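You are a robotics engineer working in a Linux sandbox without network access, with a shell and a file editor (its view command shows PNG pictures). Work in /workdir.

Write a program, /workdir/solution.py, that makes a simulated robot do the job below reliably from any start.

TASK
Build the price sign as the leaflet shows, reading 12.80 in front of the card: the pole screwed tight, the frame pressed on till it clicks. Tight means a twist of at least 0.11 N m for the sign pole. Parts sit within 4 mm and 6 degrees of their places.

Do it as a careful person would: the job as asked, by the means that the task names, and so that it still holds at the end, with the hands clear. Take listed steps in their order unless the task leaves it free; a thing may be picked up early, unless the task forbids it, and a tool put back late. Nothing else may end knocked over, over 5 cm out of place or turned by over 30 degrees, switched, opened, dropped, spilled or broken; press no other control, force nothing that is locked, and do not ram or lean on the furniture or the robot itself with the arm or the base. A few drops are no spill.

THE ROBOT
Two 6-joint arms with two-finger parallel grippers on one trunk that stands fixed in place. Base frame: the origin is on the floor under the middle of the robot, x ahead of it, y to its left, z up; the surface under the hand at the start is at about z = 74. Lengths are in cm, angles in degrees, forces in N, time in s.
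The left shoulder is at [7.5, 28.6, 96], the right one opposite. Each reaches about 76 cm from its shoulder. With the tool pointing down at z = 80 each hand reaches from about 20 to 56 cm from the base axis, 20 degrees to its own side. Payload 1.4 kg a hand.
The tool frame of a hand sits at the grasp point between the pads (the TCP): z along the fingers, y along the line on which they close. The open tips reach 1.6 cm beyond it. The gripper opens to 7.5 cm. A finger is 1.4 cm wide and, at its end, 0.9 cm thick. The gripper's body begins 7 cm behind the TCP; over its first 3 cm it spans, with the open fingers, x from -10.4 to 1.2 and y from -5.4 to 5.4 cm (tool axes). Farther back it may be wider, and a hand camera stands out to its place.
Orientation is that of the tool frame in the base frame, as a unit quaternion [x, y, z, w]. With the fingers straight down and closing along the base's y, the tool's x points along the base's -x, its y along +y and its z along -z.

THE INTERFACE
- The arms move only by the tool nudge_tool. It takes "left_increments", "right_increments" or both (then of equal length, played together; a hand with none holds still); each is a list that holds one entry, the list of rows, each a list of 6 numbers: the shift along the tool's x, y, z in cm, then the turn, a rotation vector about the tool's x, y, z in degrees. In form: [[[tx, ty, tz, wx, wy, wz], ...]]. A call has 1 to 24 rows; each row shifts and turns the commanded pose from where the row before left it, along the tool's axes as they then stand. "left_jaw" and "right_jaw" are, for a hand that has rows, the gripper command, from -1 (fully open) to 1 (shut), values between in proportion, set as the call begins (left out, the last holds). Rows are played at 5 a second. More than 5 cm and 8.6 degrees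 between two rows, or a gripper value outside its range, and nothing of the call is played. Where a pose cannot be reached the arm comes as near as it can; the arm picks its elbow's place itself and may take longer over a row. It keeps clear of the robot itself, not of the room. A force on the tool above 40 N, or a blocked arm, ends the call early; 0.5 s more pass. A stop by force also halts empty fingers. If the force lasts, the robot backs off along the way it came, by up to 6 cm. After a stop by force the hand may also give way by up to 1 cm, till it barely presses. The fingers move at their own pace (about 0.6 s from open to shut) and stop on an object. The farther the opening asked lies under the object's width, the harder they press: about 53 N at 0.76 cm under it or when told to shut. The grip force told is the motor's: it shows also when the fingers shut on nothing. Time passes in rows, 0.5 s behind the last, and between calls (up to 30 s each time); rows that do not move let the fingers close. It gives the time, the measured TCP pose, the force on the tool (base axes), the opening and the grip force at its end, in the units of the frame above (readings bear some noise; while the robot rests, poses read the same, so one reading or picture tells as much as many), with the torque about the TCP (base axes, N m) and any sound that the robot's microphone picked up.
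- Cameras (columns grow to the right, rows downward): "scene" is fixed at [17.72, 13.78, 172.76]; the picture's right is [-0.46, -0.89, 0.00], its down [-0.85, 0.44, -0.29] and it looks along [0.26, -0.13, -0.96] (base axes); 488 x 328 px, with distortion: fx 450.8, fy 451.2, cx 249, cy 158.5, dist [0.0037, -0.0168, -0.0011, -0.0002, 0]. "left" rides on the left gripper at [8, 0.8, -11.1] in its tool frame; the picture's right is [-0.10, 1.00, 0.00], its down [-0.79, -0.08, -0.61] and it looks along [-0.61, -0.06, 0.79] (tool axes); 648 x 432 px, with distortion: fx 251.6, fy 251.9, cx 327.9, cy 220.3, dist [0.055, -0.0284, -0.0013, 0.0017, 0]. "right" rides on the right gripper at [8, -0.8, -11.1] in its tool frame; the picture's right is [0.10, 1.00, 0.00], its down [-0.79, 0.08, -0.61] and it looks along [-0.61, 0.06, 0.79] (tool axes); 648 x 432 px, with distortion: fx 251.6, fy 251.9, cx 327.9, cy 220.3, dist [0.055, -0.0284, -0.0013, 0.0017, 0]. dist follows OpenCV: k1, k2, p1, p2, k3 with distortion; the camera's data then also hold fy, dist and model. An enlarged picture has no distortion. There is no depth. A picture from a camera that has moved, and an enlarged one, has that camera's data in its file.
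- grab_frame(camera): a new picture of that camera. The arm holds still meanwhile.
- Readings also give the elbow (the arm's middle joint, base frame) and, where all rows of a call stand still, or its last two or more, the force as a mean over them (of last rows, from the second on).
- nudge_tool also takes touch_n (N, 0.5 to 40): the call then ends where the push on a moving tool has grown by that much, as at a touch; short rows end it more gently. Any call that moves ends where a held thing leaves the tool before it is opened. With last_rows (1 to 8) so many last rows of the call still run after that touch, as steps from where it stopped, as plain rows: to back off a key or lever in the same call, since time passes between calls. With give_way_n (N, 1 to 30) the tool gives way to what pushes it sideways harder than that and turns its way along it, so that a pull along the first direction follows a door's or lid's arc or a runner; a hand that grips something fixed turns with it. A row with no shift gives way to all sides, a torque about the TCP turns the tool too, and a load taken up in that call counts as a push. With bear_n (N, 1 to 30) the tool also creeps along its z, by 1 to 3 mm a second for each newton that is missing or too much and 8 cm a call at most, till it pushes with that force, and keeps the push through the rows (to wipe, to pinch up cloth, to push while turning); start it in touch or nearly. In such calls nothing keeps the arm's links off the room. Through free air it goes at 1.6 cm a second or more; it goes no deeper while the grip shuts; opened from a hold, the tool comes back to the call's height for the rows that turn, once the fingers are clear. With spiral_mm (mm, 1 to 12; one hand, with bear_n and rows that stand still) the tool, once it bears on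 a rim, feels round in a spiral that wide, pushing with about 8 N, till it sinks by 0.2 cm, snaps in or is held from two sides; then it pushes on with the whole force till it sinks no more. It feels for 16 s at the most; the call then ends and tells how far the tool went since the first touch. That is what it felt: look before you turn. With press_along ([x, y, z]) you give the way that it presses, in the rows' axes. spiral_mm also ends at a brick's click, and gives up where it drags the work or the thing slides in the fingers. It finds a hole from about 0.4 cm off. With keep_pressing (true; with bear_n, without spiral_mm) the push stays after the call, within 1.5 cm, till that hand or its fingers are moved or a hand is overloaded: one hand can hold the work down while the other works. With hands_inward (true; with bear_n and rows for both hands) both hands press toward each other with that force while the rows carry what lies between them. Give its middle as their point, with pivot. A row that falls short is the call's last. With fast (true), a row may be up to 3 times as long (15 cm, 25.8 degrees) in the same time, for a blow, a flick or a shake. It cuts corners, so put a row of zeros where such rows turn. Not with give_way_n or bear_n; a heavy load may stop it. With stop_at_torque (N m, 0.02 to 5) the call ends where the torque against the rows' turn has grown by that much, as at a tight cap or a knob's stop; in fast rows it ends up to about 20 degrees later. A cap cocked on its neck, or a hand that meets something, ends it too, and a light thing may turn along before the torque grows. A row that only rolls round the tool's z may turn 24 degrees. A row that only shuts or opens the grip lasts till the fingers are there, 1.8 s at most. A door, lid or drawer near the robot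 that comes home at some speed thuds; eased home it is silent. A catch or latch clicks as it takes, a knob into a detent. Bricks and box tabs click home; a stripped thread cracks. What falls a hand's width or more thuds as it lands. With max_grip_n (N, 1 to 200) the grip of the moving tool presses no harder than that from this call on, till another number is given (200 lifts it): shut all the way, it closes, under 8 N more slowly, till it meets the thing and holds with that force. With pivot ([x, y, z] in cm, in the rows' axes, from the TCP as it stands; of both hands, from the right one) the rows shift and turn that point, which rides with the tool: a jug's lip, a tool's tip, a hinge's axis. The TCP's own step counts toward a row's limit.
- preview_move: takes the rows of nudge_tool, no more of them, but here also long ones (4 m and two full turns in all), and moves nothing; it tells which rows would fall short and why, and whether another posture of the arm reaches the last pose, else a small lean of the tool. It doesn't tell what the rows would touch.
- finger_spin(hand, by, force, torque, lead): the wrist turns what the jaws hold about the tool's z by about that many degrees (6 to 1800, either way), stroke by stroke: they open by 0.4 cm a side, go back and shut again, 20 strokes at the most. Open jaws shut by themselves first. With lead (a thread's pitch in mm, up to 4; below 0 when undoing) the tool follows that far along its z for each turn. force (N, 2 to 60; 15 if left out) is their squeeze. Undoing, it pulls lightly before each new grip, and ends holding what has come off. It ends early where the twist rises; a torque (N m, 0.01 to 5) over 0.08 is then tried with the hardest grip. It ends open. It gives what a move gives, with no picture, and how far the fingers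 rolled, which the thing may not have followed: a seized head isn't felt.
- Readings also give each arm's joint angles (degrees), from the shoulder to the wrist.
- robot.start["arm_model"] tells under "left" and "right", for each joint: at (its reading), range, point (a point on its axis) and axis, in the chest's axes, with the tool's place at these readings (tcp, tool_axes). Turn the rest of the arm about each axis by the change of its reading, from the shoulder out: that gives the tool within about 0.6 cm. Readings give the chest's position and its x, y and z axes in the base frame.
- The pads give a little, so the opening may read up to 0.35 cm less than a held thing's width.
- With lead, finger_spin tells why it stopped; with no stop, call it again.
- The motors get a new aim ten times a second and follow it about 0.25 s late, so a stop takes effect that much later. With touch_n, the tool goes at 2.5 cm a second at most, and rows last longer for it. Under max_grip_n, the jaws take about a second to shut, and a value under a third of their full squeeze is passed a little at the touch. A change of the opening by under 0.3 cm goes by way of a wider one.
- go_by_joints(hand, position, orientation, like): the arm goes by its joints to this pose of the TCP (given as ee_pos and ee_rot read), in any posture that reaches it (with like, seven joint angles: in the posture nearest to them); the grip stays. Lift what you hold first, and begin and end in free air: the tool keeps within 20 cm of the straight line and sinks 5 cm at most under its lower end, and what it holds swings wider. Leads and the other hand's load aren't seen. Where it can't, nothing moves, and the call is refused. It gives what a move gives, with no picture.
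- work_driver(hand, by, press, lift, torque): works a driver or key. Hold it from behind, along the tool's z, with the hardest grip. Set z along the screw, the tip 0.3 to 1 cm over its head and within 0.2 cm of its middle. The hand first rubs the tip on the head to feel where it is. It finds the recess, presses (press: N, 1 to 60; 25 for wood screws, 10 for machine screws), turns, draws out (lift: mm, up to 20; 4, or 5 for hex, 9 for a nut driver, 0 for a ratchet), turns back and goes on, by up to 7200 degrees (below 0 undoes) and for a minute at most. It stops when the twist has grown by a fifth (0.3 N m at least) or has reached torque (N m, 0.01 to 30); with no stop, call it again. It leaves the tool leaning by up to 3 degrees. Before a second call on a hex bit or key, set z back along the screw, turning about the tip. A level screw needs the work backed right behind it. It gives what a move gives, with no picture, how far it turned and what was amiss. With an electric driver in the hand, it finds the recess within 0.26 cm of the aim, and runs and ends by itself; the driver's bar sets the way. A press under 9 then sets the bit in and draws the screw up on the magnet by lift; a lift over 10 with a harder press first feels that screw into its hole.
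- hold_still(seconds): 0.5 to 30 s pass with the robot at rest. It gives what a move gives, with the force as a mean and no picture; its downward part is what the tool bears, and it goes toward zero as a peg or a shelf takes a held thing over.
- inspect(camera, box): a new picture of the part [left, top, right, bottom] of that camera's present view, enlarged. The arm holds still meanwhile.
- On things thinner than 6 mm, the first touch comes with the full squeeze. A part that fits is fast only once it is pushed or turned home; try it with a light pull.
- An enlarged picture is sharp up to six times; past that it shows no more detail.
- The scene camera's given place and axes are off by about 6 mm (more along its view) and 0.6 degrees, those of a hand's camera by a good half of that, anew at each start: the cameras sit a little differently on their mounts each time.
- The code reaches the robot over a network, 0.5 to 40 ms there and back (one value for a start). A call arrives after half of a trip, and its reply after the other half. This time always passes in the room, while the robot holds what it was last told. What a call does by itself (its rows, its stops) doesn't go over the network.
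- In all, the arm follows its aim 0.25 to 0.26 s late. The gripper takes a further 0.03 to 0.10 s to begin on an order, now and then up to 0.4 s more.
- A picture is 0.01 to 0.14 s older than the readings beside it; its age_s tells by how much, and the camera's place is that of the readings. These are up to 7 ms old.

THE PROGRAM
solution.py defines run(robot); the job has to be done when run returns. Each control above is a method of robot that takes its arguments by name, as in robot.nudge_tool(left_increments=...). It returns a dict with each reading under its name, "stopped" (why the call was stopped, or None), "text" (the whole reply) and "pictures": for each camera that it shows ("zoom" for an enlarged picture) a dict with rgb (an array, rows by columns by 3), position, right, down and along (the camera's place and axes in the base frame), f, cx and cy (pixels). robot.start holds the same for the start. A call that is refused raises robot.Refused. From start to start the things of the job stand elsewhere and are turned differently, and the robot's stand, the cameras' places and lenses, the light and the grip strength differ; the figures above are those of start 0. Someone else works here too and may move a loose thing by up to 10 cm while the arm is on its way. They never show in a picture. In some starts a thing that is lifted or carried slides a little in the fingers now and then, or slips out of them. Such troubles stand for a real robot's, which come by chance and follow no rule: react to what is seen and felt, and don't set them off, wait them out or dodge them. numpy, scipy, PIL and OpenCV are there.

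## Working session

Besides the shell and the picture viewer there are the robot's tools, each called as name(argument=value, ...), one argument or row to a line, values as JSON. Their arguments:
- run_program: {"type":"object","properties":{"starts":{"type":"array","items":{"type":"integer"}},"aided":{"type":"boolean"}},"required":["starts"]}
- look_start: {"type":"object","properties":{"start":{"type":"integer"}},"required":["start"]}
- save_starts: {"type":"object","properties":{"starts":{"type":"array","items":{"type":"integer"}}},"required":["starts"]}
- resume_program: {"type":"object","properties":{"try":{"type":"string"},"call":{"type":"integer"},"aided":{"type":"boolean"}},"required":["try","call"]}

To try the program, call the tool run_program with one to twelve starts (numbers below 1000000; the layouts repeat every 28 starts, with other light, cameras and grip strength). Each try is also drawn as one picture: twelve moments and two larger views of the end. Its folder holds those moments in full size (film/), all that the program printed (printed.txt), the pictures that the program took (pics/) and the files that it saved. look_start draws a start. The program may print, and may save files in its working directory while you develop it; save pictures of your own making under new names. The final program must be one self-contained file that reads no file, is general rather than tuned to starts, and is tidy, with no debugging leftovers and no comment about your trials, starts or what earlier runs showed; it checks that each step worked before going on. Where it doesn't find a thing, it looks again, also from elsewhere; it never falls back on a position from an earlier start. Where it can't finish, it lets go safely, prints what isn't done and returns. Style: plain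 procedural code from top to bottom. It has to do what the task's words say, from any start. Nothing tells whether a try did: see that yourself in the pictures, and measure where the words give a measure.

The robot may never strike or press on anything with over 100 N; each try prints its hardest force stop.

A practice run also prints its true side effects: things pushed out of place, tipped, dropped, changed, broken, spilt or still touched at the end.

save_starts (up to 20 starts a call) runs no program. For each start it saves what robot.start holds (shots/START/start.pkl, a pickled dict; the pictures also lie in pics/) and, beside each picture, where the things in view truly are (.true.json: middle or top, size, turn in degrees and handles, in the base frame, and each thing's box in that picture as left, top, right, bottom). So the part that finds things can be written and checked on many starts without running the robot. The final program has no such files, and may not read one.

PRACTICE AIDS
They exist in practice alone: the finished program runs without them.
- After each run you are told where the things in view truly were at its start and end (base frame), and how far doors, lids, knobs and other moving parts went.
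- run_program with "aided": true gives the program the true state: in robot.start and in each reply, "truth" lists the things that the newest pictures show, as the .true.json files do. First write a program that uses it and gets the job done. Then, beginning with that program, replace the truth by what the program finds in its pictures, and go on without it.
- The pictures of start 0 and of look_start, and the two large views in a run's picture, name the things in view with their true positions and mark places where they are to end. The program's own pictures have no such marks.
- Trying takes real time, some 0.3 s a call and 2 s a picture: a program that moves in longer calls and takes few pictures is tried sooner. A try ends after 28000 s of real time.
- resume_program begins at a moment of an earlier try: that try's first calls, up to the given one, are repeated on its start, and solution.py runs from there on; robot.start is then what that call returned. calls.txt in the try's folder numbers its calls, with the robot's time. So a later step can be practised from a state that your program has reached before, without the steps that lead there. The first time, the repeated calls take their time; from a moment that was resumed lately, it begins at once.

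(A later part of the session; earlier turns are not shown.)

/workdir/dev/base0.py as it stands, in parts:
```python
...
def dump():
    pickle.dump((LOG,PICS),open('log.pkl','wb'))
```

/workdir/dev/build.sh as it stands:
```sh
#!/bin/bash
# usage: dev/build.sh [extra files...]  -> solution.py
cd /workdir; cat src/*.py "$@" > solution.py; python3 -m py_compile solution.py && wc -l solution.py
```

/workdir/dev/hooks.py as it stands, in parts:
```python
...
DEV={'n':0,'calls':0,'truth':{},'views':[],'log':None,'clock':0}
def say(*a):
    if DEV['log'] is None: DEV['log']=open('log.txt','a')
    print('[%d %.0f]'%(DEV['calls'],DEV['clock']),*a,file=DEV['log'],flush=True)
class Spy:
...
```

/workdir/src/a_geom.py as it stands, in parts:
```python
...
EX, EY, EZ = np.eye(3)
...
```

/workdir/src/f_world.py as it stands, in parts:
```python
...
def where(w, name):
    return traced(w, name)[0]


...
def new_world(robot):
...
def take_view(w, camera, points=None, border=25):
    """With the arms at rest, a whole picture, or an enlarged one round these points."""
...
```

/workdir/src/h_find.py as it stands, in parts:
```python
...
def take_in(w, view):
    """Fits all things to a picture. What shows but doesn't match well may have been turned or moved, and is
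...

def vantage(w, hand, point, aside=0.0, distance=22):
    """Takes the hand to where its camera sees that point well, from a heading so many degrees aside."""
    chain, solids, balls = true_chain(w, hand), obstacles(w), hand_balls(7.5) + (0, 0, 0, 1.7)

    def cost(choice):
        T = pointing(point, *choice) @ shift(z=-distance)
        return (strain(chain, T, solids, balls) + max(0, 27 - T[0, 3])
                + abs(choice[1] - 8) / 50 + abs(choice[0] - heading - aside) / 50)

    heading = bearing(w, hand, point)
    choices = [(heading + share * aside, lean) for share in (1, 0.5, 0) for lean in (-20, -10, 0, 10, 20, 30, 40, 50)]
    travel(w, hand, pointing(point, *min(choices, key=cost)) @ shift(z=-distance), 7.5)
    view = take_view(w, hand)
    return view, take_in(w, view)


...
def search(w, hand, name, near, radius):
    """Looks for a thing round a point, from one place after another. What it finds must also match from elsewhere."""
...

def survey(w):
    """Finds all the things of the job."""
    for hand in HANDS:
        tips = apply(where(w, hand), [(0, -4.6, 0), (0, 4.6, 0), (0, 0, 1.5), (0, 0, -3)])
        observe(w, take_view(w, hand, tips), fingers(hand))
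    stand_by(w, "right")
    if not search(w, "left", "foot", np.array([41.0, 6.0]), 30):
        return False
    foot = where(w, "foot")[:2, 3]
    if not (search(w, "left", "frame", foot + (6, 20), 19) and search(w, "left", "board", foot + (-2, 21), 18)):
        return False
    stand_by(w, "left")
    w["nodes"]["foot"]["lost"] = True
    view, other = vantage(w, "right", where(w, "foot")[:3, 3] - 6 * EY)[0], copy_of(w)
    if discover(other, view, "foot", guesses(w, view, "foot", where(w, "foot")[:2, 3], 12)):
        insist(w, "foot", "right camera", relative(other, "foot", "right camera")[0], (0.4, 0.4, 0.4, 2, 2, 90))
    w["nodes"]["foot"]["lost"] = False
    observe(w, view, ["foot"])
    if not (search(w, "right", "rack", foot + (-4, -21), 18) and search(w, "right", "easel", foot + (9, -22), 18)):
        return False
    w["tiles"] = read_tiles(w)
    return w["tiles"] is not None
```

```bash
cd /workdir; cat src/i_steps.py
```

```text
# ---------------------------------------------------------------- gripping, entering and letting go

def raised(T, height):
    return shift(z=height) @ T


def other_than(hand):
    return "right" if hand == "left" else "left"


def squared(name, G):
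    """The grip as it is once the pads have squared the thing up."""
    face = G[:3, 1] if name in ("foot", "pole") else np.round(G[:3, 1])
    return pose(G[:3, 3], turn(np.degrees(np.cross(G[:3, 1], face))) @ G[:3, :3])


def choose(w, hand, name, grips, ends, opening):
    """Of the grips (the hand's pose in the thing's frame) and the ends (poses that the thing is to take), each
    with a handicap, the pair that suits the arm best. Gives the cost, the grip and the end."""
    chain, solids, balls = true_chain(w, hand), obstacles(w, [name]), hand_balls(opening)

    def hardship(G, poses):
        return sum(strain(chain, T @ G, solids, balls) for T in poses)

    best = (np.inf, None, None)
    for G, first in grips:
        first += 3 * sum(np.allclose(G, other) for other in w["failed"])
        first += hardship(G, [where(w, name), raised(where(w, name), 3.5)]) if first < best[0] else 0
        for poses, second in ends:
            if first + second < best[0]:
                best = min(best, (first + second + hardship(squared(name, G), poses), G, poses), key=lambda entry: entry[0])
    return best


def find_again(w, hand, name):
    """Looks for a thing, or for what it stands in, round where it was."""
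    root = lineage(w, name)[-1]
    say('FIND AGAIN', name, root)
    stand_by(w, other_than(hand))
    found = root in ("foot", "frame", "board", "rack", "easel") and search(w, hand, root, middle_of(w, root), 15)
    w["nodes"][root]["confirmed"] = found
    return found


def located(w, hand, name):
    return name in things(w) or find_again(w, hand, name)


def in_place(w, name, looks):
    """Whether a thing, and what it stands in, show where they are thought to be."""
    root = lineage(w, name)[-1]
    say('in place', name, ['%.2f %.2f' % (seen.get(name, 0), family_match(w, root, seen)) for seen in looks])
    return (max(seen.get(name, 0) for seen in looks) > 0.42 and
            max(family_match(w, root, seen) for seen in looks) > (0.45 if w["nodes"][root].get("confirmed") else 0.62))


def lose(w, name):
    say('DROPPED', name, w['gap'], where(w, name)[:3, 3])
    attach(w, name, None)
    w["nodes"][name]["lost"] = True


def holds(w, hand, name):
    """Whether the fingers still have the thing."""
    node = w["nodes"][name]
    if node["parent"] == hand and w["gap"][hand] < node["gap"] - min(0.3, 0.6 * node["gap"]):
        lose(w, name)
    return node["parent"] == hand


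def pick(w, hand, name, G, width, opening):
    """Comes down on a thing and grips it. G is the hand's pose in the thing's frame; the pads square it up.
    Where the thing isn't as expected, it looks for it again."""
    def over(height):
        return raised(where(w, name) @ G, height)

    def come_down():
        for height in (2.5, 0):
            line(w, hand, over(height))
            say('down', name, height, between(over(height), where(w, hand)))
            if settle(w, hand, over(height), 0.6, 1) > 0.9:
                return False
        settle(w, hand, over(0), 0.12, 3)
        look(w, hand)
        return norm(between(over(0), where(w, hand))[:3]) < 1 and settle(w, hand, over(0), 0.12, 3) < 0.5

    say('pick', name, G[:3, 3], G[:3, 2])
    stand_by(w, other_than(hand))
    for _ in range(3):
        goal = over(4.5)
        travel(w, hand, goal, opening)
        wide = look(w, hand)
        if norm(between(goal, over(4.5))) < 3:
            break
    settle(w, hand, over(4.5), 0.2)
    if in_place(w, name, [wide, look(w, hand, outline(w, name))]):
        if come_down():
            set_jaw(w, hand, 0, max_grip_n=200)
            set_jaw(w, hand, 0)
            say('gap', name, w['gap'][hand])
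            if -0.2 < w["gap"][hand] - width < 0.3:
                T, home, G = relative(w, name, hand)[0], w["nodes"][name], squared(name, G)
                T = T @ pose(G[:3, 3], turn(np.degrees(np.cross(G[:3, 1], T[1, :3])))) @ shift(*-G[:3, 3])
                T = shift(y=-(T @ G)[1, 3]) @ T
                add_node(w, name, hand, T, (0.15, 0.03, 0.15, 0.7, 1.5, 0.7), home["shape"], np.eye(4))
                w["nodes"][name].update(gap=w["gap"][hand], home=home)
                if home["parent"]:
                    loosen(w, lineage(w, home["parent"])[-1], (0.1, 0.1, 0, 0, 0, 0.4))
                return True
            set_jaw(w, hand, opening)
        w["failed"].append(G)
        line(w, hand, raised(where(w, hand), 5))
    find_again(w, hand, name)
    return False


def measure_grip(w, hand, name):
    """The held thing may have slid down or swung between the pads. Tries it at several places in the views of both
    hands, and takes the one that explains most edges. Gives the matches of all things in these views."""
    points = np.vstack([outline(w, name), outline(w, name) - 3 * EZ])
    views = [take_view(w, camera, points) for camera in (hand, other_than(hand))]
    looks = [observe(w, view, [other for other in things(w) if other != name]) for view in views]
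    down, best = -where(w, hand)[2, :3] * (1, 0, 1), (-np.inf, 0, w)
    for depth, angle in [(depth, angle) for depth in (0, 0.8, 1.6, 2.4, 3.2) for angle in (0, -9, 9)]:
        trial = copy_of(w)
        trial["nodes"][name]["pose"] = shift(*depth * down) @ spin(y=angle) @ w["nodes"][name]["pose"]
        loosen(trial, name, (0.3, 0, 0.3, 0, 3, 0), np.eye(4))
        for view in views:
            _observe(trial, view, [name], 0)
        shares, amounts = np.hstack([fit(view, bodies_in(trial, view, [name]), 0.01 * np.eye(6))[2:] for view in views])
        worth = (shares - 0.4 - 0.03 * bool(depth or angle)) @ amounts
        if worth > best[0]:
            best = (worth, shares @ amounts / max(amounts.sum(), 1), trial)
        if best[1] > 0.85:
            break
    say('GRIP', name, '%.2f' % best[1], between(inv(w["nodes"][name]["pose"]), inv(best[2]["nodes"][name]["pose"])))
    w.update(best[2])
    return looks


def lift(w, hand, name):
    line(w, hand, raised(where(w, hand), 5), 0.45)
    look(w, hand)
    return holds(w, hand, name)


def hand_for(w, hand, name, T):
    """The hand's pose that brings the held thing to T."""
    return T @ inv(relative(w, name, hand)[0])


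def enter(w, hand, name, parent, mouth, tip, sway, aside=0.0):
    """Brings the held thing's tip (a point of it) into an opening. The mouth is the thing's pose in the parent's
    frame with the tip level with the rim; it comes down so far aside along X. On the rim it sways along X and Y,
    and if that doesn't help it lifts off and aims anew."""
    def over(height, x=0.0, y=0.0):
        return hand_for(w, hand, name, where(w, parent) @ shift(x, y, height) @ mouth)

    def miss():
        return apply(relative(w, name, parent)[0], tip) - apply(mouth, tip)

    def close_look():
        look(w, other_than(hand), around(apply(where(w, name), tip), 5))
        return look(w, hand, around(apply(where(w, name), tip), 3))

    for _ in range(3):
        goal = over(3.5, aside)
        travel(w, hand, goal)
        if not holds(w, hand, name):
            return False
        looks = [look(w, hand), look(w, other_than(hand))]
        if norm(between(goal, over(3.5, aside))[:3]) < 2:
            break
    settle(w, hand, over(3.5, aside), 0.25)
    if not in_place(w, parent, looks + measure_grip(w, hand, name)):
        find_again(w, other_than(hand), parent)
        return False
    for attempt in range(6):
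        x, y = 0.06 * attempt ** 0.5 * np.array([np.cos(2.4 * attempt), np.sin(2.4 * attempt)])
        line(w, hand, over(1.2, aside), 0.5)
        line(w, hand, over(0.45, x, y), 0.5)
        settle(w, hand, over(0.45, x, y), 0.12)
        close_look()
        settle(w, hand, over(0.3, x, y), 0.06)
        say('above', name, miss())
        line(w, hand, over(-0.7, x, y), 0.15, (0, 0, -1.5))
        say('touch', miss())
        for angle in np.radians(np.arange(90, 451, 60)):
            if miss()[2] > -0.35:
                line(w, hand, over(-0.5, sway[0] * np.cos(angle), sway[1] * np.sin(angle)), 0.15, (0, 0, -1))
        close_look()
        say('seen', miss())
        if holds(w, hand, name) and miss()[2] < -0.3 and (np.abs(miss()[:2]) < (0.4 + aside, 0.4)).all():
            return True
        line(w, hand, raised(where(w, hand), 1.5 - miss()[2]), 0.4)
        if not holds(w, hand, name):
            return False
        measure_grip(w, hand, name)
    return False


def let_go(w, hand, name, parent, opening, spread):
    """Takes the push off, opens the fingers and rises."""
    line(w, hand, where(w, hand))
    attach(w, name, parent, spread)
    set_jaw(w, hand, opening)
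    line(w, hand, raised(where(w, hand), 4.5), 0.7)


def put_back(w, hand):
    """Sets what the hand still holds down where it came from."""
    for name in [name for name in held_by(w, hand) if holds(w, hand, name)]:
        home = w["nodes"][name]["home"]

        def over(height):
            return hand_for(w, hand, name, raised(where(w, home["parent"]) @ home["pose"], height))

        line(w, hand, raised(where(w, hand), 3), 0.4)
        travel(w, hand, over(3.5))
        look(w, hand)
        settle(w, hand, over(2))
        line(w, hand, over(0), 0.3, (0, 0, -1))
        let_go(w, hand, name, home["parent"], w["gap"][hand] + 2, (0.1, 0.1, 0.3, 2, 2, 2))
```

```bash
cd /workdir; cat src/j_job.py src/k_run.py; cat dev/hooks.py dev/run.py
```

```text
# ---------------------------------------------------------------- the job

POLE_GRIP, BAR_GRIP, TILE_GRIP, CARD_GRIP = 7.7, 3.9, 5.2, 11.0


def sheet(w, k):
    """The four tiles and the card in their order: the thing, its grips, the place of its leading corner on the
    frame's top, its tilt as it enters, and how far inside the pocket's end that corner comes down."""
    if k < 4:
        grips = [(pointing((0, 0, TILE_GRIP), 180, lean), abs(lean - 30) / 100) for lean in (30, 22, 37, 45, 52, 60)]
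        return w["tiles"][k], grips, (POCKETS[k], POCKET_Y, BAR_TOP), TILE, 10, 0.3
    grips = [(pointing((x, 0, CARD_GRIP), 180 - askew, lean), abs(lean - 40) / 100 + askew / 8 + (6 - x) / 20)
             for askew in (0, 7, 13, 19) for x in (6, 3) for lean in (40, 50, 60)]
    return "card", grips, (0, SLOT_Y, BAR_TOP), CARD, 4, 0.6


def tipped(place, size, tilt):
    """A sheet with its leading corner where it is when the sheet stands at that place, tipped about that corner."""
    return shift(*place) @ shift(size[0] / 2) @ spin(y=tilt) @ shift(-size[0] / 2)


def choose_for_sheet(w, k, frame):
    name, grips, place, size, tilt, _ = sheet(w, k)
    ends = [raised(frame @ tipped(place, size, tilt), 2.8), raised(frame @ shift(*place), POCKET_FLOOR - BAR_TOP)]
    return choose(w, "right", name, grips, [(ends, 0)], 2.6)


def work_spot(w):
    """The place for the foot, near where it is, at which both arms can do all their work on the sign."""
    left, here, solids = true_chain(w, "left"), where(w, "foot")[:3, 3], obstacles(w, ["foot"])[1:]
    rim = np.array([(FOOT_RADIUS * np.cos(a), FOOT_RADIUS * np.sin(a), 1) for a in np.arange(0, 6.3, 0.2)])

    def hardships(spot):
        yield 2 * max(0, 1.2 - min(clearance(solids, rim + here + t * (spot - here), 0) for t in (0.4, 0.7, 1)))
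        heading = bearing(w, "left", spot)
        far = spot + apply(spin(z=heading), 1.2 * EX)
        yield strain(left, pointing(far + 18 * EZ, -90))
        for angle in (-95, -45, 0, 95):
            yield strain(left, pointing(far + 10 * EZ, heading + angle))
        trial, frame = copy_of(w), stand(*(spot + (BOSS_TOP + POLE_SHOULDER) * EZ), -90)
        add_node(trial, "frame", None, shift(y=-0.5) @ frame, FIXED, frame_shape())
        for k in range(4):
            yield choose_for_sheet(trial, k, shift(*apply(spin(z=bearing(w, "right", spot)), 1.2 * EX)) @ frame)[0]
            del trial["nodes"][w["tiles"][k]]

    best = (np.inf, here)
    for move in sorted(((x, y, 0) for x in range(-16, 7, 2) for y in range(-8, 9, 2)), key=norm):
        cost = 0.1 * norm(move) + 1.4 * any(move)
        for hardship in hardships(here + move) if cost < best[0] else ():
            cost += min(hardship, 20)
            if cost > best[0]:
                break
        best = min(best, (cost, here + move), key=lambda entry: entry[0])
    say('spot', '%.1f' % best[0], best[1] - here)
    return best[1]


def place_foot(w):
    """Lifts the foot by its stud to where both arms reach it, if it isn't there."""
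    hand = "left"
    if not located(w, hand, "foot"):
        return False
    spot, foot = work_spot(w), where(w, "foot")
    if norm(spot - foot[:3, 3]) < 1.5:
        return True
    heading = bearing(w, hand, foot[:3, 3]) - yaw_of(foot)
    grips = [(pointing((0, 0, 2.65), heading, lean) @ shift(z=-1.2), lean / 60) for lean in (0, 12, 24, 36)]
    end, weight = stand(*spot, yaw_of(foot)), (0, 0, 9)
    if not pick(w, hand, "foot", choose(w, hand, "foot", grips, [([end], 0)], 3)[1], 0.73, 3):
        return False
    line(w, hand, raised(where(w, hand), 0.6), 0.3, weight)
    line(w, hand, hand_for(w, hand, "foot", raised(end, 0.6)), 0.5, weight)
    line(w, hand, raised(where(w, hand), TABLE - where(w, "foot")[2, 3]), 0.3)
    let_go(w, hand, "foot", None, 3, FIXED)
    set_down(w, "foot", stand(*where(w, "foot")[:2, 3], TABLE, -90))
    if vantage(w, hand, where(w, "foot")[:3, 3], 0, 16)[1].get("foot", 0) < 0.6:
        find_again(w, hand, "foot")
        return False
    say('foot off', where(w, "foot")[:3, 3] - spot)
    return norm(where(w, "foot")[:3, 3] - spot) < 1.5


def leaning(w, hand, name):
    return relative(w, name, hand)[0][2, 2] > -0.97


def turned_about(T, centre, angle):
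    return stand(*centre, angle) @ shift(*-centre) @ T


def twist_tight(w, hand):
    """Turns the gripped pole by one stroke, bearing down so that the foot stays. Tells whether it is tight."""
    start, centre, press = where(w, hand), where(w, "foot")[:3, 3], (0, 0, -18)
    line(w, hand, start, 1, press)
    for angle in (-95, -190):
        if line(w, hand, turned_about(start, centre, angle), 1.5, press, stop_at_torque=0.2)["stopped"]:
            start = where(w, hand)
            line(w, hand, start, 1, press)
            twist = line(w, hand, turned_about(start, centre, -4), 0.5, press)[hand + "_wrist_torque"][2]
            say('twist', twist)
            return twist > 0.25
    return False


def start_pole(w):
    """Takes the pole off its peg and sets it on the stud."""
    hand = "left"
    if not located(w, "right", "foot"):
        return False
    if not holds(w, hand, "pole"):
        if not located(w, hand, "pole"):
            return False
        pole = where(w, "pole")
        heading = bearing(w, hand, pole[:3, 3]) - yaw_of(pole)
        grips = [(pointing((0, 0, POLE_GRIP), heading + angle), abs(angle - 60 * (pole[0, 3] < 30)) / 300)
                 for angle in (0, 30, 60, 90, -40)]
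        grips += [(pointing((0, 0, POLE_GRIP), heading, lean), 1.5 + lean / 60) for lean in (20, 35)]
        if not (pick(w, hand, "pole", choose(w, hand, "pole", grips, [([], 0)], 4.5)[1], 2.1, 4.5)
                and lift(w, hand, "pole")):
            return False
    heading = bearing(w, hand, where(w, "foot")[:3, 3]) + (0 if leaning(w, hand, "pole") else 95)
    held = inv(where(w, "foot")) @ pointing((0, 0, 0), heading) @ relative(w, "pole", hand)[0]
    return enter(w, hand, "pole", "foot", stand(0, 0, STUD_TOP, yaw_of(held)), (0, 0, 0), (0.4, 0.4))


def screw_pole(w):
    """Screws the pole down, stroke by stroke, till it is tight."""
    hand = "left"

    def grip_at(angle):
        centre = apply(where(w, "foot"), (BOSS_TOP + 0.2 + POLE_GRIP) * EZ)
        return pointing(centre, bearing(w, hand, centre) + angle)

    if w["nodes"]["pole"]["parent"] == "foot":
        if not located(w, hand, "foot"):
            return False
        travel(w, hand, raised(grip_at(0), 5), 3.6)
        look(w, hand)
    elif not start_pole(w):
        return False
    elif leaning(w, hand, "pole"):
        line(w, hand, where(w, hand))
        set_jaw(w, hand, 3.6)
    add_node(w, "pole", "foot", shift(z=BOSS_TOP + 0.2), (0.02, 0.02, 0.2, 0.3, 0.3, 0), pole_shape())
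    for _ in range(9):
        if w["gap"][hand] > 3:
            line(w, hand, grip_at(0), 2)
            line(w, hand, grip_at(95), 2)
            look(w, hand)
            settle(w, hand, grip_at(95), 0.1)
            set_jaw(w, hand, 0)
        gripped = w["gap"][hand] > 0.5
        tight = gripped and twist_tight(w, hand)
        line(w, hand, where(w, hand))
        set_jaw(w, hand, 3.6)
        loosen(w, "foot", (0.1, 0.1, 0, 0, 0, 0))
        if tight or not gripped:
            break
    line(w, hand, raised(where(w, hand), 5))
    if not gripped:
        lose(w, "pole")
    if not tight:
        return False
    add_node(w, "pole", "foot", shift(z=BOSS_TOP), (0.02, 0.02, 0.05, 0.2, 0.2, 0), pole_shape())
    return in_place(w, "pole", [look(w, hand), look(w, "right", outline(w, "pole"))]) or find_again(w, hand, "pole")


def lay_on_board(w, hand):
    """Lays the lying frame along the peg board, where the hand can get at its decimal point."""
    down = -90 * np.sign(where(w, "frame")[2, 1])
    grips = [(shift(0, 0, 3.5) @ spin(x=down) @ pointing((x, 0, 0.6), heading, lean), lean / 60)
             for x in (-4.5, 4.5) for heading in (0, 180) for lean in (0, 15, 30)]
    ends = [([where(w, "board") @ spin(z=yaw) @ shift(0, 2.7 * np.sign(down), BOARD[2] + 1.5) @ spin(x=-down)
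              @ shift(z=-3.5)], 0) for yaw in (90, -90)]
    _, G, (end,) = choose(w, hand, "frame", grips, ends, 4.5)
    if pick(w, hand, "frame", G, 2.0, 4.5) and lift(w, hand, "frame"):
        travel(w, hand, hand_for(w, hand, "frame", raised(end, 3)))
        look(w, hand)
        settle(w, hand, hand_for(w, hand, "frame", raised(end, 3)), 0.2)
        line(w, hand, hand_for(w, hand, "frame", end), 0.4, (0, 0, -1))
        let_go(w, hand, "frame", None, 4.5, (0.3, 0.2, 0.3, 2, 2, 2))
        look(w, hand)


def bar_grips():
    return [(pointing((0, 0, BAR_GRIP), 0), 0), (pointing((0, 0, BAR_GRIP), 180), 1)]


def choose_for_frame(w, hand):
    """An upright frame is taken by its bar, or with a leaning hand by its decimal point where the bar is out of
    reach. A lying one is taken by its decimal point, with the hand leaning one way before and the other way after."""
    def by_point(heading, lean):
        return pointing((0, POCKET_Y, 5.35), heading, lean) @ shift(z=-1.2)

    ends = [([where(w, "pole") @ stand(0, 0, z, yaw) for z in (POLE_SHOULDER, POLE_TOP + 2.8)],
             bool(yaw) + abs(yaw) / 180) for yaw in sorted(range(-180, 180, 15), key=abs)]
    if where(w, "frame")[2, 2] < 0.7:
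        heading = -90 * np.sign(where(w, "frame")[2, 1])
        grips = [(by_point(heading * np.sign(lean), lean), 0) for lean in (-48, -40, 50, 58, 65)]
        return choose(w, hand, "frame", grips, ends, 3.2)
    grips = bar_grips() + [(pointing((0, 0, BAR_GRIP), heading, 20), 2) for heading in (0, 180)]
    grips += [(by_point(heading, lean), 2 + lean / 100) for heading in (90, -90) for lean in (22, 35, 48)]
    return choose(w, hand, "frame", grips, ends, 5.5)


def start_frame(w):
    """Sets the frame on the pole's pin, facing the robot if the wrist allows."""
    hand = "left"
    if not located(w, "right", "foot"):
        return False
    if not holds(w, hand, "frame"):
        if not located(w, hand, "frame"):
            return False
        cost, G, w["frame end"] = choose_for_frame(w, hand)
        if cost > 8 and where(w, "frame")[2, 2] < 0.7:
            lay_on_board(w, hand)
            return False
        width, opening = (1.3, 3.2) if abs(G[0, 1]) > 0.7 else (2.95, 5.5)
        if not (pick(w, hand, "frame", G, width, opening) and lift(w, hand, "frame")):
            return False
    mouth = stand(0, 0, POLE_TOP, yaw_of(inv(where(w, "pole")) @ w["frame end"][0]))
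    return enter(w, hand, "frame", "pole", mouth, (0, 0, 0), (0.4, 0.4))


def press_frame(w):
    """Turns the frame on the pin till it faces the robot, gripping anew as needed, and presses it home."""
    hand, chain = "left", true_chain(w, "left")

    def on_pin(yaw, height=POLE_SHOULDER + 0.6):
        return where(w, "pole") @ stand(0, 0, height, yaw)

    def yaw_now():
        return yaw_of(relative(w, "frame", "pole")[0])

    def stroke(G):
        """The yaws through which that grip can turn the frame toward its goal."""
        goal = 0 if yaw_now() > -70 else -360
        yaws = np.linspace(yaw_now(), goal, int(abs(goal - yaw_now()) / 12) + 2)
        return yaws[:np.argmax([strain(chain, on_pin(yaw) @ G) > 1.5 for yaw in yaws] + [True])]

    def release():
        loosen(w, "foot", (0.2, 0.2, 0, 0, 0, 0))
        let_go(w, hand, "frame", "pole", w["gap"][hand] + 2.2, (0.1, 0.1, 0.35, 1.5, 1.5, 2))
        insist(w, "frame", "pole", stand(0, 0, POLE_SHOULDER, yaw_now()), (0.05, 0.05, 9, 1, 1, 90))
        if not in_place(w, "frame", [look(w, hand), look(w, hand, outline(w, "frame")), look(w, "right")]):
            lose(w, "frame")
        return "frame" in things(w)

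    if not (located(w, hand, "foot") if w["nodes"]["frame"]["parent"] == "pole" else start_frame(w)):
        return False
    for _ in range(4):
        if holds(w, hand, "frame"):
            if abs(yaw_now()) < 5 and not leaning(w, hand, "frame"):
                break
            line(w, hand, hand_for(w, hand, "frame", on_pin(yaw_now())), 0.15)
            if not release():
                return False
        G = max((G for G, _ in bar_grips()), key=lambda G: len(stroke(G)))
        if not pick(w, hand, "frame", G, 2.95, 5.5):
            return False
        say('stroke', stroke(G))
        for yaw in stroke(G)[1:]:
            line(w, hand, hand_for(w, hand, "frame", on_pin(yaw)), 1.5)
    else:
        return False
    for force in (6, 11, 16, 22):
        line(w, hand, hand_for(w, hand, "frame", on_pin(0, POLE_SHOULDER)), 0.15, (0, 0, -force))
        say('press', force, relative(w, "frame", "pole")[0][:3, 3], w["heard"])
        if "snap" in w["heard"] and force > 10:
            break
    seen = release()
    show_in(w, 'frame', 'pole')
    return seen and abs(yaw_now()) < 4 and relative(w, "frame", "pole")[0][2, 3] < POLE_SHOULDER + 0.3


def fit_sheet(w, k):
    """Puts a tile or the card into its pocket in the frame, one corner first, and sets the frame straight by it."""
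    hand, (name, _, place, size, tilt, inset) = "right", sheet(w, k)

    def press(offset, angle, push):
        T = where(w, "frame") @ shift(*offset) @ tipped(place, size, angle)
        line(w, hand, hand_for(w, hand, name, T), 0.25, where(w, "frame")[:3, :3] @ push)

    def standing_proud():
        return relative(w, name, "frame")[0][2, 3] - POCKET_FLOOR

    if not located(w, "left", "foot"):
        return False
    if not holds(w, hand, name):
        if not (located(w, hand, name) and pick(w, hand, name, choose_for_sheet(w, k, where(w, "frame"))[1], size[1], 2.6)
                and lift(w, hand, name)):
            return False
    stand_by(w, "left")
    loosen(w, "frame", (0.05, 0.05, 0.02, 0.2, 0.2, 0.5))
    mouth = shift(-inset) @ tipped(place, size, tilt)
    if not enter(w, hand, name, "frame", mouth, (size[0] / 2, 0, 0), (0.03, 0.4), inset + 0.2):
        return False
    press((0.1, 0, -0.65), tilt, (1, 0, -0.5))
    press((0.1, 0, -0.7), 0, (1, 0, -1.5))
    for dx, dy, force in ((0, 0, 3), (0.2, 0, 4), (-0.2, 0, 4), (0, 0.2, 5), (0, -0.2, 5), (0, 0, 7)):
        press((dx, dy, -1.7), 0, (0, 0, -force))
        show_in(w, name, 'frame')
        if standing_proud() < 0.25:
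            break
    else:
        return False
    askew = yaw_of(relative(w, "frame", "pole")[0])
    if abs(askew) > 2.5:
        say('SQUARING', askew)
        before = relative(w, name, "frame")[0]
        line(w, hand, turned_about(where(w, hand), where(w, "frame")[:3, 3], -askew), 0.3, (0, 0, -2))
        loosen(w, "frame", (0, 0, 0, 0, 0, abs(askew)))
        insist(w, name, "frame", before, (9, 9, 9, 90, 90, 1))
    let_go(w, hand, name, "frame", 2.2, (0.1, 0.1, 0.3, 2, 2, 1))
    insist(w, name, "frame", shift(*place[:2], POCKET_FLOOR), (0.1, 0.05, 9, 90, 90, 90))
    seen = [look(w, "left", outline(w, name)), look(w, hand)]
    show_in(w, name, 'frame')
    return max(matches.get(name, 0) for matches in seen) > 0.42 and standing_proud() < 0.35


def check_sign(w):
    """With the hands clear, sees that the frame faces the robot and that every sheet stands in its place."""
    for hand in HANDS:
        stand_by(w, hand)
    looks = []
    for hand in HANDS:
        looks += [look(w, hand), look(w, hand, around(apply(where(w, "frame"), 7 * EZ), 9))]
    for k in range(5):
        name, _, place = sheet(w, k)[:3]
        off = relative(w, name, "frame")[0][:3, 3] - (*place[:2], POCKET_FLOOR)
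        say('CHECK', name, off, max(seen.get(name, 0) for seen in looks))
        if off[2] > 0.4 or norm(off[:2]) > 0.6 or not in_place(w, name, looks):
            return False
    say('CHECK yaw', yaw_of(where(w, "frame")))
    return abs(yaw_of(where(w, "frame")) + 90) < 6


def attempt(w, step, *arguments):
    """Runs a step. After a refused call the arms start again from where they are."""
    try:
        done = step(w, *arguments)
    except w["robot"].Refused as refusal:
        print("Refused:", refusal)
        done = False
        for hand in HANDS:
            rest(w, hand)
    say('STEP', step.__name__, *arguments, done)
    return done


def run(robot):
    w = new_world(robot)
    steps = [("finding the parts", survey), ("foot", place_foot), ("pole", screw_pole), ("frame", press_frame),
             ("tile 1", fit_sheet, 0), ("tile 2", fit_sheet, 1), ("tile 8", fit_sheet, 2), ("tile 0", fit_sheet, 3),
             ("card", fit_sheet, 4), ("final check", check_sign)]
    while steps and any(attempt(w, *steps[0][1:]) for _ in range(5)):
        steps.pop(0)
    for hand in HANDS:
        attempt(w, put_back, hand)
        attempt(w, stand_by, hand)
    print("Not done: " + ", ".join(step[0] for step in steps) if steps else "The sign is built.")


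# ---- dev hooks
import pickle, time, os, copy, traceback
np.set_printoptions(precision=2,suppress=True,linewidth=200)
exec_dbg=None
DEV={'n':0,'calls':0,'truth':{},'views':[],'log':None,'clock':0}
def say(*a):
    if DEV['log'] is None: DEV['log']=open('log.txt','a')
    print('[%d %.0f]'%(DEV['calls'],DEV['clock']),*a,file=DEV['log'],flush=True)
class Spy:
    def __init__(s,r): s.r=r; s.start=r.start; s.Refused=r.Refused; s.keep(r.start)
    def keep(s,x):
        if isinstance(x.get('truth'),list):
            for t in x['truth']: DEV['truth'][t['name']]=t
        DEV['clock']=x.get('clock',DEV['clock'])
    def __getattr__(s,n):
        def call(**k):
            x=getattr(s.r,n)(**k); DEV['calls']+=1; s.keep(x); DEV['last']=x
            opt={a:b for a,b in k.items() if 'increments' not in a and 'jaw' not in a}
            extra=[l for l in x['text'].split('\n') if l.strip() and not l.startswith(('left_','right_','chest','clock','truth','left joints allow','right joints allow','stops so far'))]
            if n not in('inspect','grab_frame') and extra: say(' ',n,opt,'|','STOP' if x.get('stopped') else '',' '.join(extra)[:300],[k for k in x if not k.startswith(('left_','right_','chest','clock','truth','left joints allow','right joints allow','text','stopped','pictures'))])
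            return x
        return call
_observe=observe
def observe(w,view,names,*a,**k):
    t=time.time(); m=_observe(w,view,names,*a,**k)
    if 'id' not in view: DEV['n']+=1; view['id']=DEV['n']; view['used']=[]
    view['used']+= [n for n in m if n not in view['used']]
    B=bodies_in(w,view,view['used']); cv2.imwrite('o%03d.jpg'%view['id'],overlay(view,B,len(view['used'])))
    allnames=list(view['used'])+[n for n in known(w) if n not in view['used']]
    if view['id']%1==0: pickle.dump({'rgb':view['rgb'],'f':view['f'],'centre':view['centre'],'size':view['size'],'camera':view['camera'],'cam':where(w,view['camera']),'match':m,'poses':{n:b[1] for n,b in zip(allnames,B)}},open('v%03d.pkl'%view['id'],'wb'))
    say('obs',view['id'],view['camera'][0],'f%.0f'%view['f'],' '.join('%s=%.2f'%(n.replace(' finger ','F').replace('left','l').replace('right','r').replace(' ',''),x) for n,x in m.items()),'%.1fs'%(time.time()-t))
    return m
def checkpoint(w,tag):
    pickle.dump(({k:v for k,v in w.items() if k!='robot'},DEV['calls']),open('ck_%s.pkl'%tag,'wb')); 
def restore(robot,path):
    w,DEV['calls']=pickle.load(open(path,'rb')); w['robot']=robot; note(w,robot.start); return w
def show(w,*names):
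    for n in names:
        T=where(w,n); say('   ',n,T[:3,3],'yaw %.1f'%yaw_of(T),'up',np.degrees(T[:2,2]))
def tell(*names):
    for n in names:
        t=DEV['truth'].get(n)
        if t: say('    TRUE',n,t['centre'],t['yaw'],t['tilt'],t['foot_top_z'])
def force(hand):
    x=DEV['last']; return x.get(hand+'_mean force',x.get(hand+'_force')),x.get(hand+'_wrist_torque')
def overlay(view, bodies, used, scale=1, gamma=0.7):
    im=(255*(view['rgb']/255.)**gamma).astype('u1')[:,:,::-1]
    im=cv2.resize(im,None,fx=scale,fy=scale,interpolation=cv2.INTER_CUBIC)
    cols=[(0,255,0),(0,0,255),(255,0,255),(255,128,0),(0,200,255)]
    for k in range(used):
        for u in edges_in_view(view,bodies,k)['uv']:
            cv2.circle(im,tuple(np.rint(((u+.5)*scale-.5)*8).astype(int).tolist()),6,cols[k%5],-1,cv2.LINE_AA,3)
    return im
def contact_sheet(path, ims, cols=2, W=None):
    if W: ims=[cv2.resize(i,None,fx=min(W/i.shape[1],W*0.675/i.shape[0]),fy=min(W/i.shape[1],W*0.675/i.shape[0]),interpolation=cv2.INTER_AREA) for i in ims]
    h=max(i.shape[0] for i in ims); w=max(i.shape[1] for i in ims)
    ims=[np.pad(i,((0,h-i.shape[0]),(0,w-i.shape[1]),(0,0))) for i in ims]
    while len(ims)%cols: ims.append(np.zeros_like(ims[0]))
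    cv2.imwrite(path,np.vstack([np.hstack(ims[i:i+cols]) for i in range(0,len(ims),cols)]))
def show_in(w,n,p):
    T=relative(w,n,p)[0]; say('    in',p,n,T[:3,3],turn_of(T[:3,:3]))
TN={'pole':('sign pole',5.25),'frame':('number frame',3.05),'card':('rice wine card',6),'tile 6':('number one tile',3.1),'tile 3':('number two tile',3.1),'tile 0':('number eight tile',3.1),'tile 4':('number zero tile',3.1)}
_measure_grip=measure_grip
def measure_grip(w,hand,name):
    before=apply(where(w,name),TN[name][1]*EZ); r=_measure_grip(w,hand,name); t=DEV['truth']
    if TN[name][0] in t and 'sign foot' in t:
        ref=np.array(t['sign foot']['centre'])-apply(where(w,'foot'),1.6*EZ)
        say('TRUE',name.replace(' ',''),np.array(t[TN[name][0]]['centre'])-ref-apply(where(w,name),TN[name][1]*EZ),'was',np.array(t[TN[name][0]]['centre'])-ref-before,t[TN[name][0]]['tilt'])
    return r

_run=run
def run(robot):
    try: _run(Spy(robot))
    except Exception: say(traceback.format_exc()); print(traceback.format_exc()[-600:])
```

```bash
cd /workdir; cp -r src src_v4; python3 - <<'E'
import sys; sys.path.insert(0,'dev'); from ed import sub
sub('h_find.py','''def vantage(w, hand, point, aside=0.0, distance=22):
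    """Takes the hand to where its camera sees that point well, from a heading so many degrees aside."""''','''def view_from(w, hand, point, aside=0.0, distance=22):
    """Takes the hand to where its camera sees that point well, from a heading so many degrees aside."""''')
sub('h_find.py','''    view = take_view(w, hand)
    return view, take_in(w, view)
''','''    return take_view(w, hand)


def vantage(w, hand, point, aside=0.0, distance=22):
    view = view_from(w, hand, point, aside, distance)
    return view, take_in(w, view)
''')
sub('h_find.py','''def survey(w):''','''def tie_arms(w):
    """Calibrates the right arm on the things that the left one has found."""
    for aside in (0, -30, 30):
        view = view_from(w, "right", where(w, "foot")[:3, 3] - 6 * EY, aside)
        dump_tie(w, view)
    return False


def survey(w):''')
s=open('src/h_find.py').read()
a=s.index('    w["nodes"]["foot"]["lost"] = True\n    view, other')
b=s.index('    if not (search(w, "right", "rack"')
s=s[:a]+'    if not tie_arms(w):\n        return False\n'+s[b:]
open('src/h_find.py','w').write(s)
E
cat > dev/tie.py <<'E'

def dump_tie(w,view):
    DEV['tie']=DEV.get('tie',0)+1
    pickle.dump(({k:v for k,v in w.items() if k!='robot'},view,DEV['truth']),open('tie%d.pkl'%DEV['tie'],'wb'))
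def run(robot):
    try:
        w=new_world(Spy(robot)); survey(w)
    except Exception: say(traceback.format_exc()); print(traceback.format_exc()[-600:])
E
dev/build.sh dev/hooks.py dev/tie.py; cat dev/lib.py
```

```text
1792 solution.py
import pickle,glob,json,time,sys,os
for f in sorted(glob.glob('/workdir/src/*.py'))+['/workdir/dev/dbg.py']: exec(compile(open(f).read(),f,'exec'))
np.set_printoptions(precision=2,suppress=True,linewidth=200)
def loadv(path):
    d=pickle.load(open(path,'rb')); d['tones']=cv2.GaussianBlur(np.log(d['rgb'].astype(np.float32)+16),(0,0),.8); return d
def bundle(build,p0,sp,items,stages=(8,6,4,3,3),sg=(1,1,1,5,5,5)):
    """items: dicts view, T (camera frame), others [(shape,T)]"""
    p=np.array(p0,float); n=len(p); sg=np.array(sg,float)
    for far in stages:
        sh=build(p); shd=[build(p+1e-5*e) for e in np.eye(n)]; data=[]
        for i,it in enumerate(items):
            v,T=it['view'],it['T']; e=edges_in_view(v,[(sh,T)]+it['others'],0)
            if not len(e['uv']): continue
            eye=inv(T)[:3,3]; base=shown_edges(sh,eye); idx=np.abs(base[None,:,:3]-e['points'][:,None]).sum(2).argmin(1)
            Jp=np.zeros((len(idx),n))
            for j,s in enumerate(shd):
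                b=shown_edges(s,eye)
                if b.shape==base.shape: Jp[:,j]=(e['rate'][:,:3]*(b[idx,:3]-base[idx,:3])).sum(1)*1e5
            G,S=edge_profiles(v,e['uv'],e['normal'],e['sign'],far); data.append((i,np.c_[Jp,e['rate']],G,S,e['weight']))
        N=n+6*len(items); x=np.zeros(N); prior=np.r_[sp,np.tile(sg,len(items))]; cur=np.r_[p-p0,np.zeros(N-n)]
        for sigma in np.geomspace(max(1,far/2.5),max(1,far/6),6):
            H=np.diag(1/prior**2); b=-(cur+x)/prior**2; tot=hit=0; rs=[]
            for i,J,G,S,W in data:
                ix=np.r_[np.arange(n),n+6*i+np.arange(6)]
                miss=S-(J@x[ix])[:,None]; like=G*np.exp(-.5*(miss/sigma)**2); t=like.sum(1)
                tr=W*t/(t+.15)/sigma**2*.25; r=(like*miss).sum(1)/(t+1e-9)
                H[np.ix_(ix,ix)]+=(J*tr[:,None]).T@J; b[ix]+=J.T@(tr*r); tot+=W.sum(); hit+=(W*like.max(1)).sum(); rs.append(r[t>.3]); items[i]['m']=(W*like.max(1)).sum()/W.sum()
            x+=np.linalg.solve(H,b)
        p=p+x[:n]
        for i,it in enumerate(items): it['T']=nudged(it['T'],x[n+6*i:n+6*i+6])
        print(far,'match %.3f rms %.2f'%(hit/tot,np.concatenate(rs).std()),np.round(p,3).tolist())
    print('sd',np.round(np.sqrt(np.diag(np.linalg.inv(H))[:n]),3).tolist())
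    return p
def crop(it,shape,scale=None,size=(430,290)):
    v=it['view']; e=edges_in_view(v,[(shape,it['T'])]+it['others'],0); lo,hi=e['uv'].min(0)-10,e['uv'].max(0)+10
    s=min(size[0]/(hi-lo)[0],size[1]/(hi-lo)[1]); im=overlay(v,[(shape,it['T'])]+it['others'],1,scale=s)
    c=((lo+hi)/2*s).astype(int); im=cv2.copyMakeBorder(im,400,400,400,400,0); return im[400+c[1]-size[1]//2:400+c[1]+size[1]//2,400+c[0]-size[0]//2:400+c[0]+size[0]//2]
```

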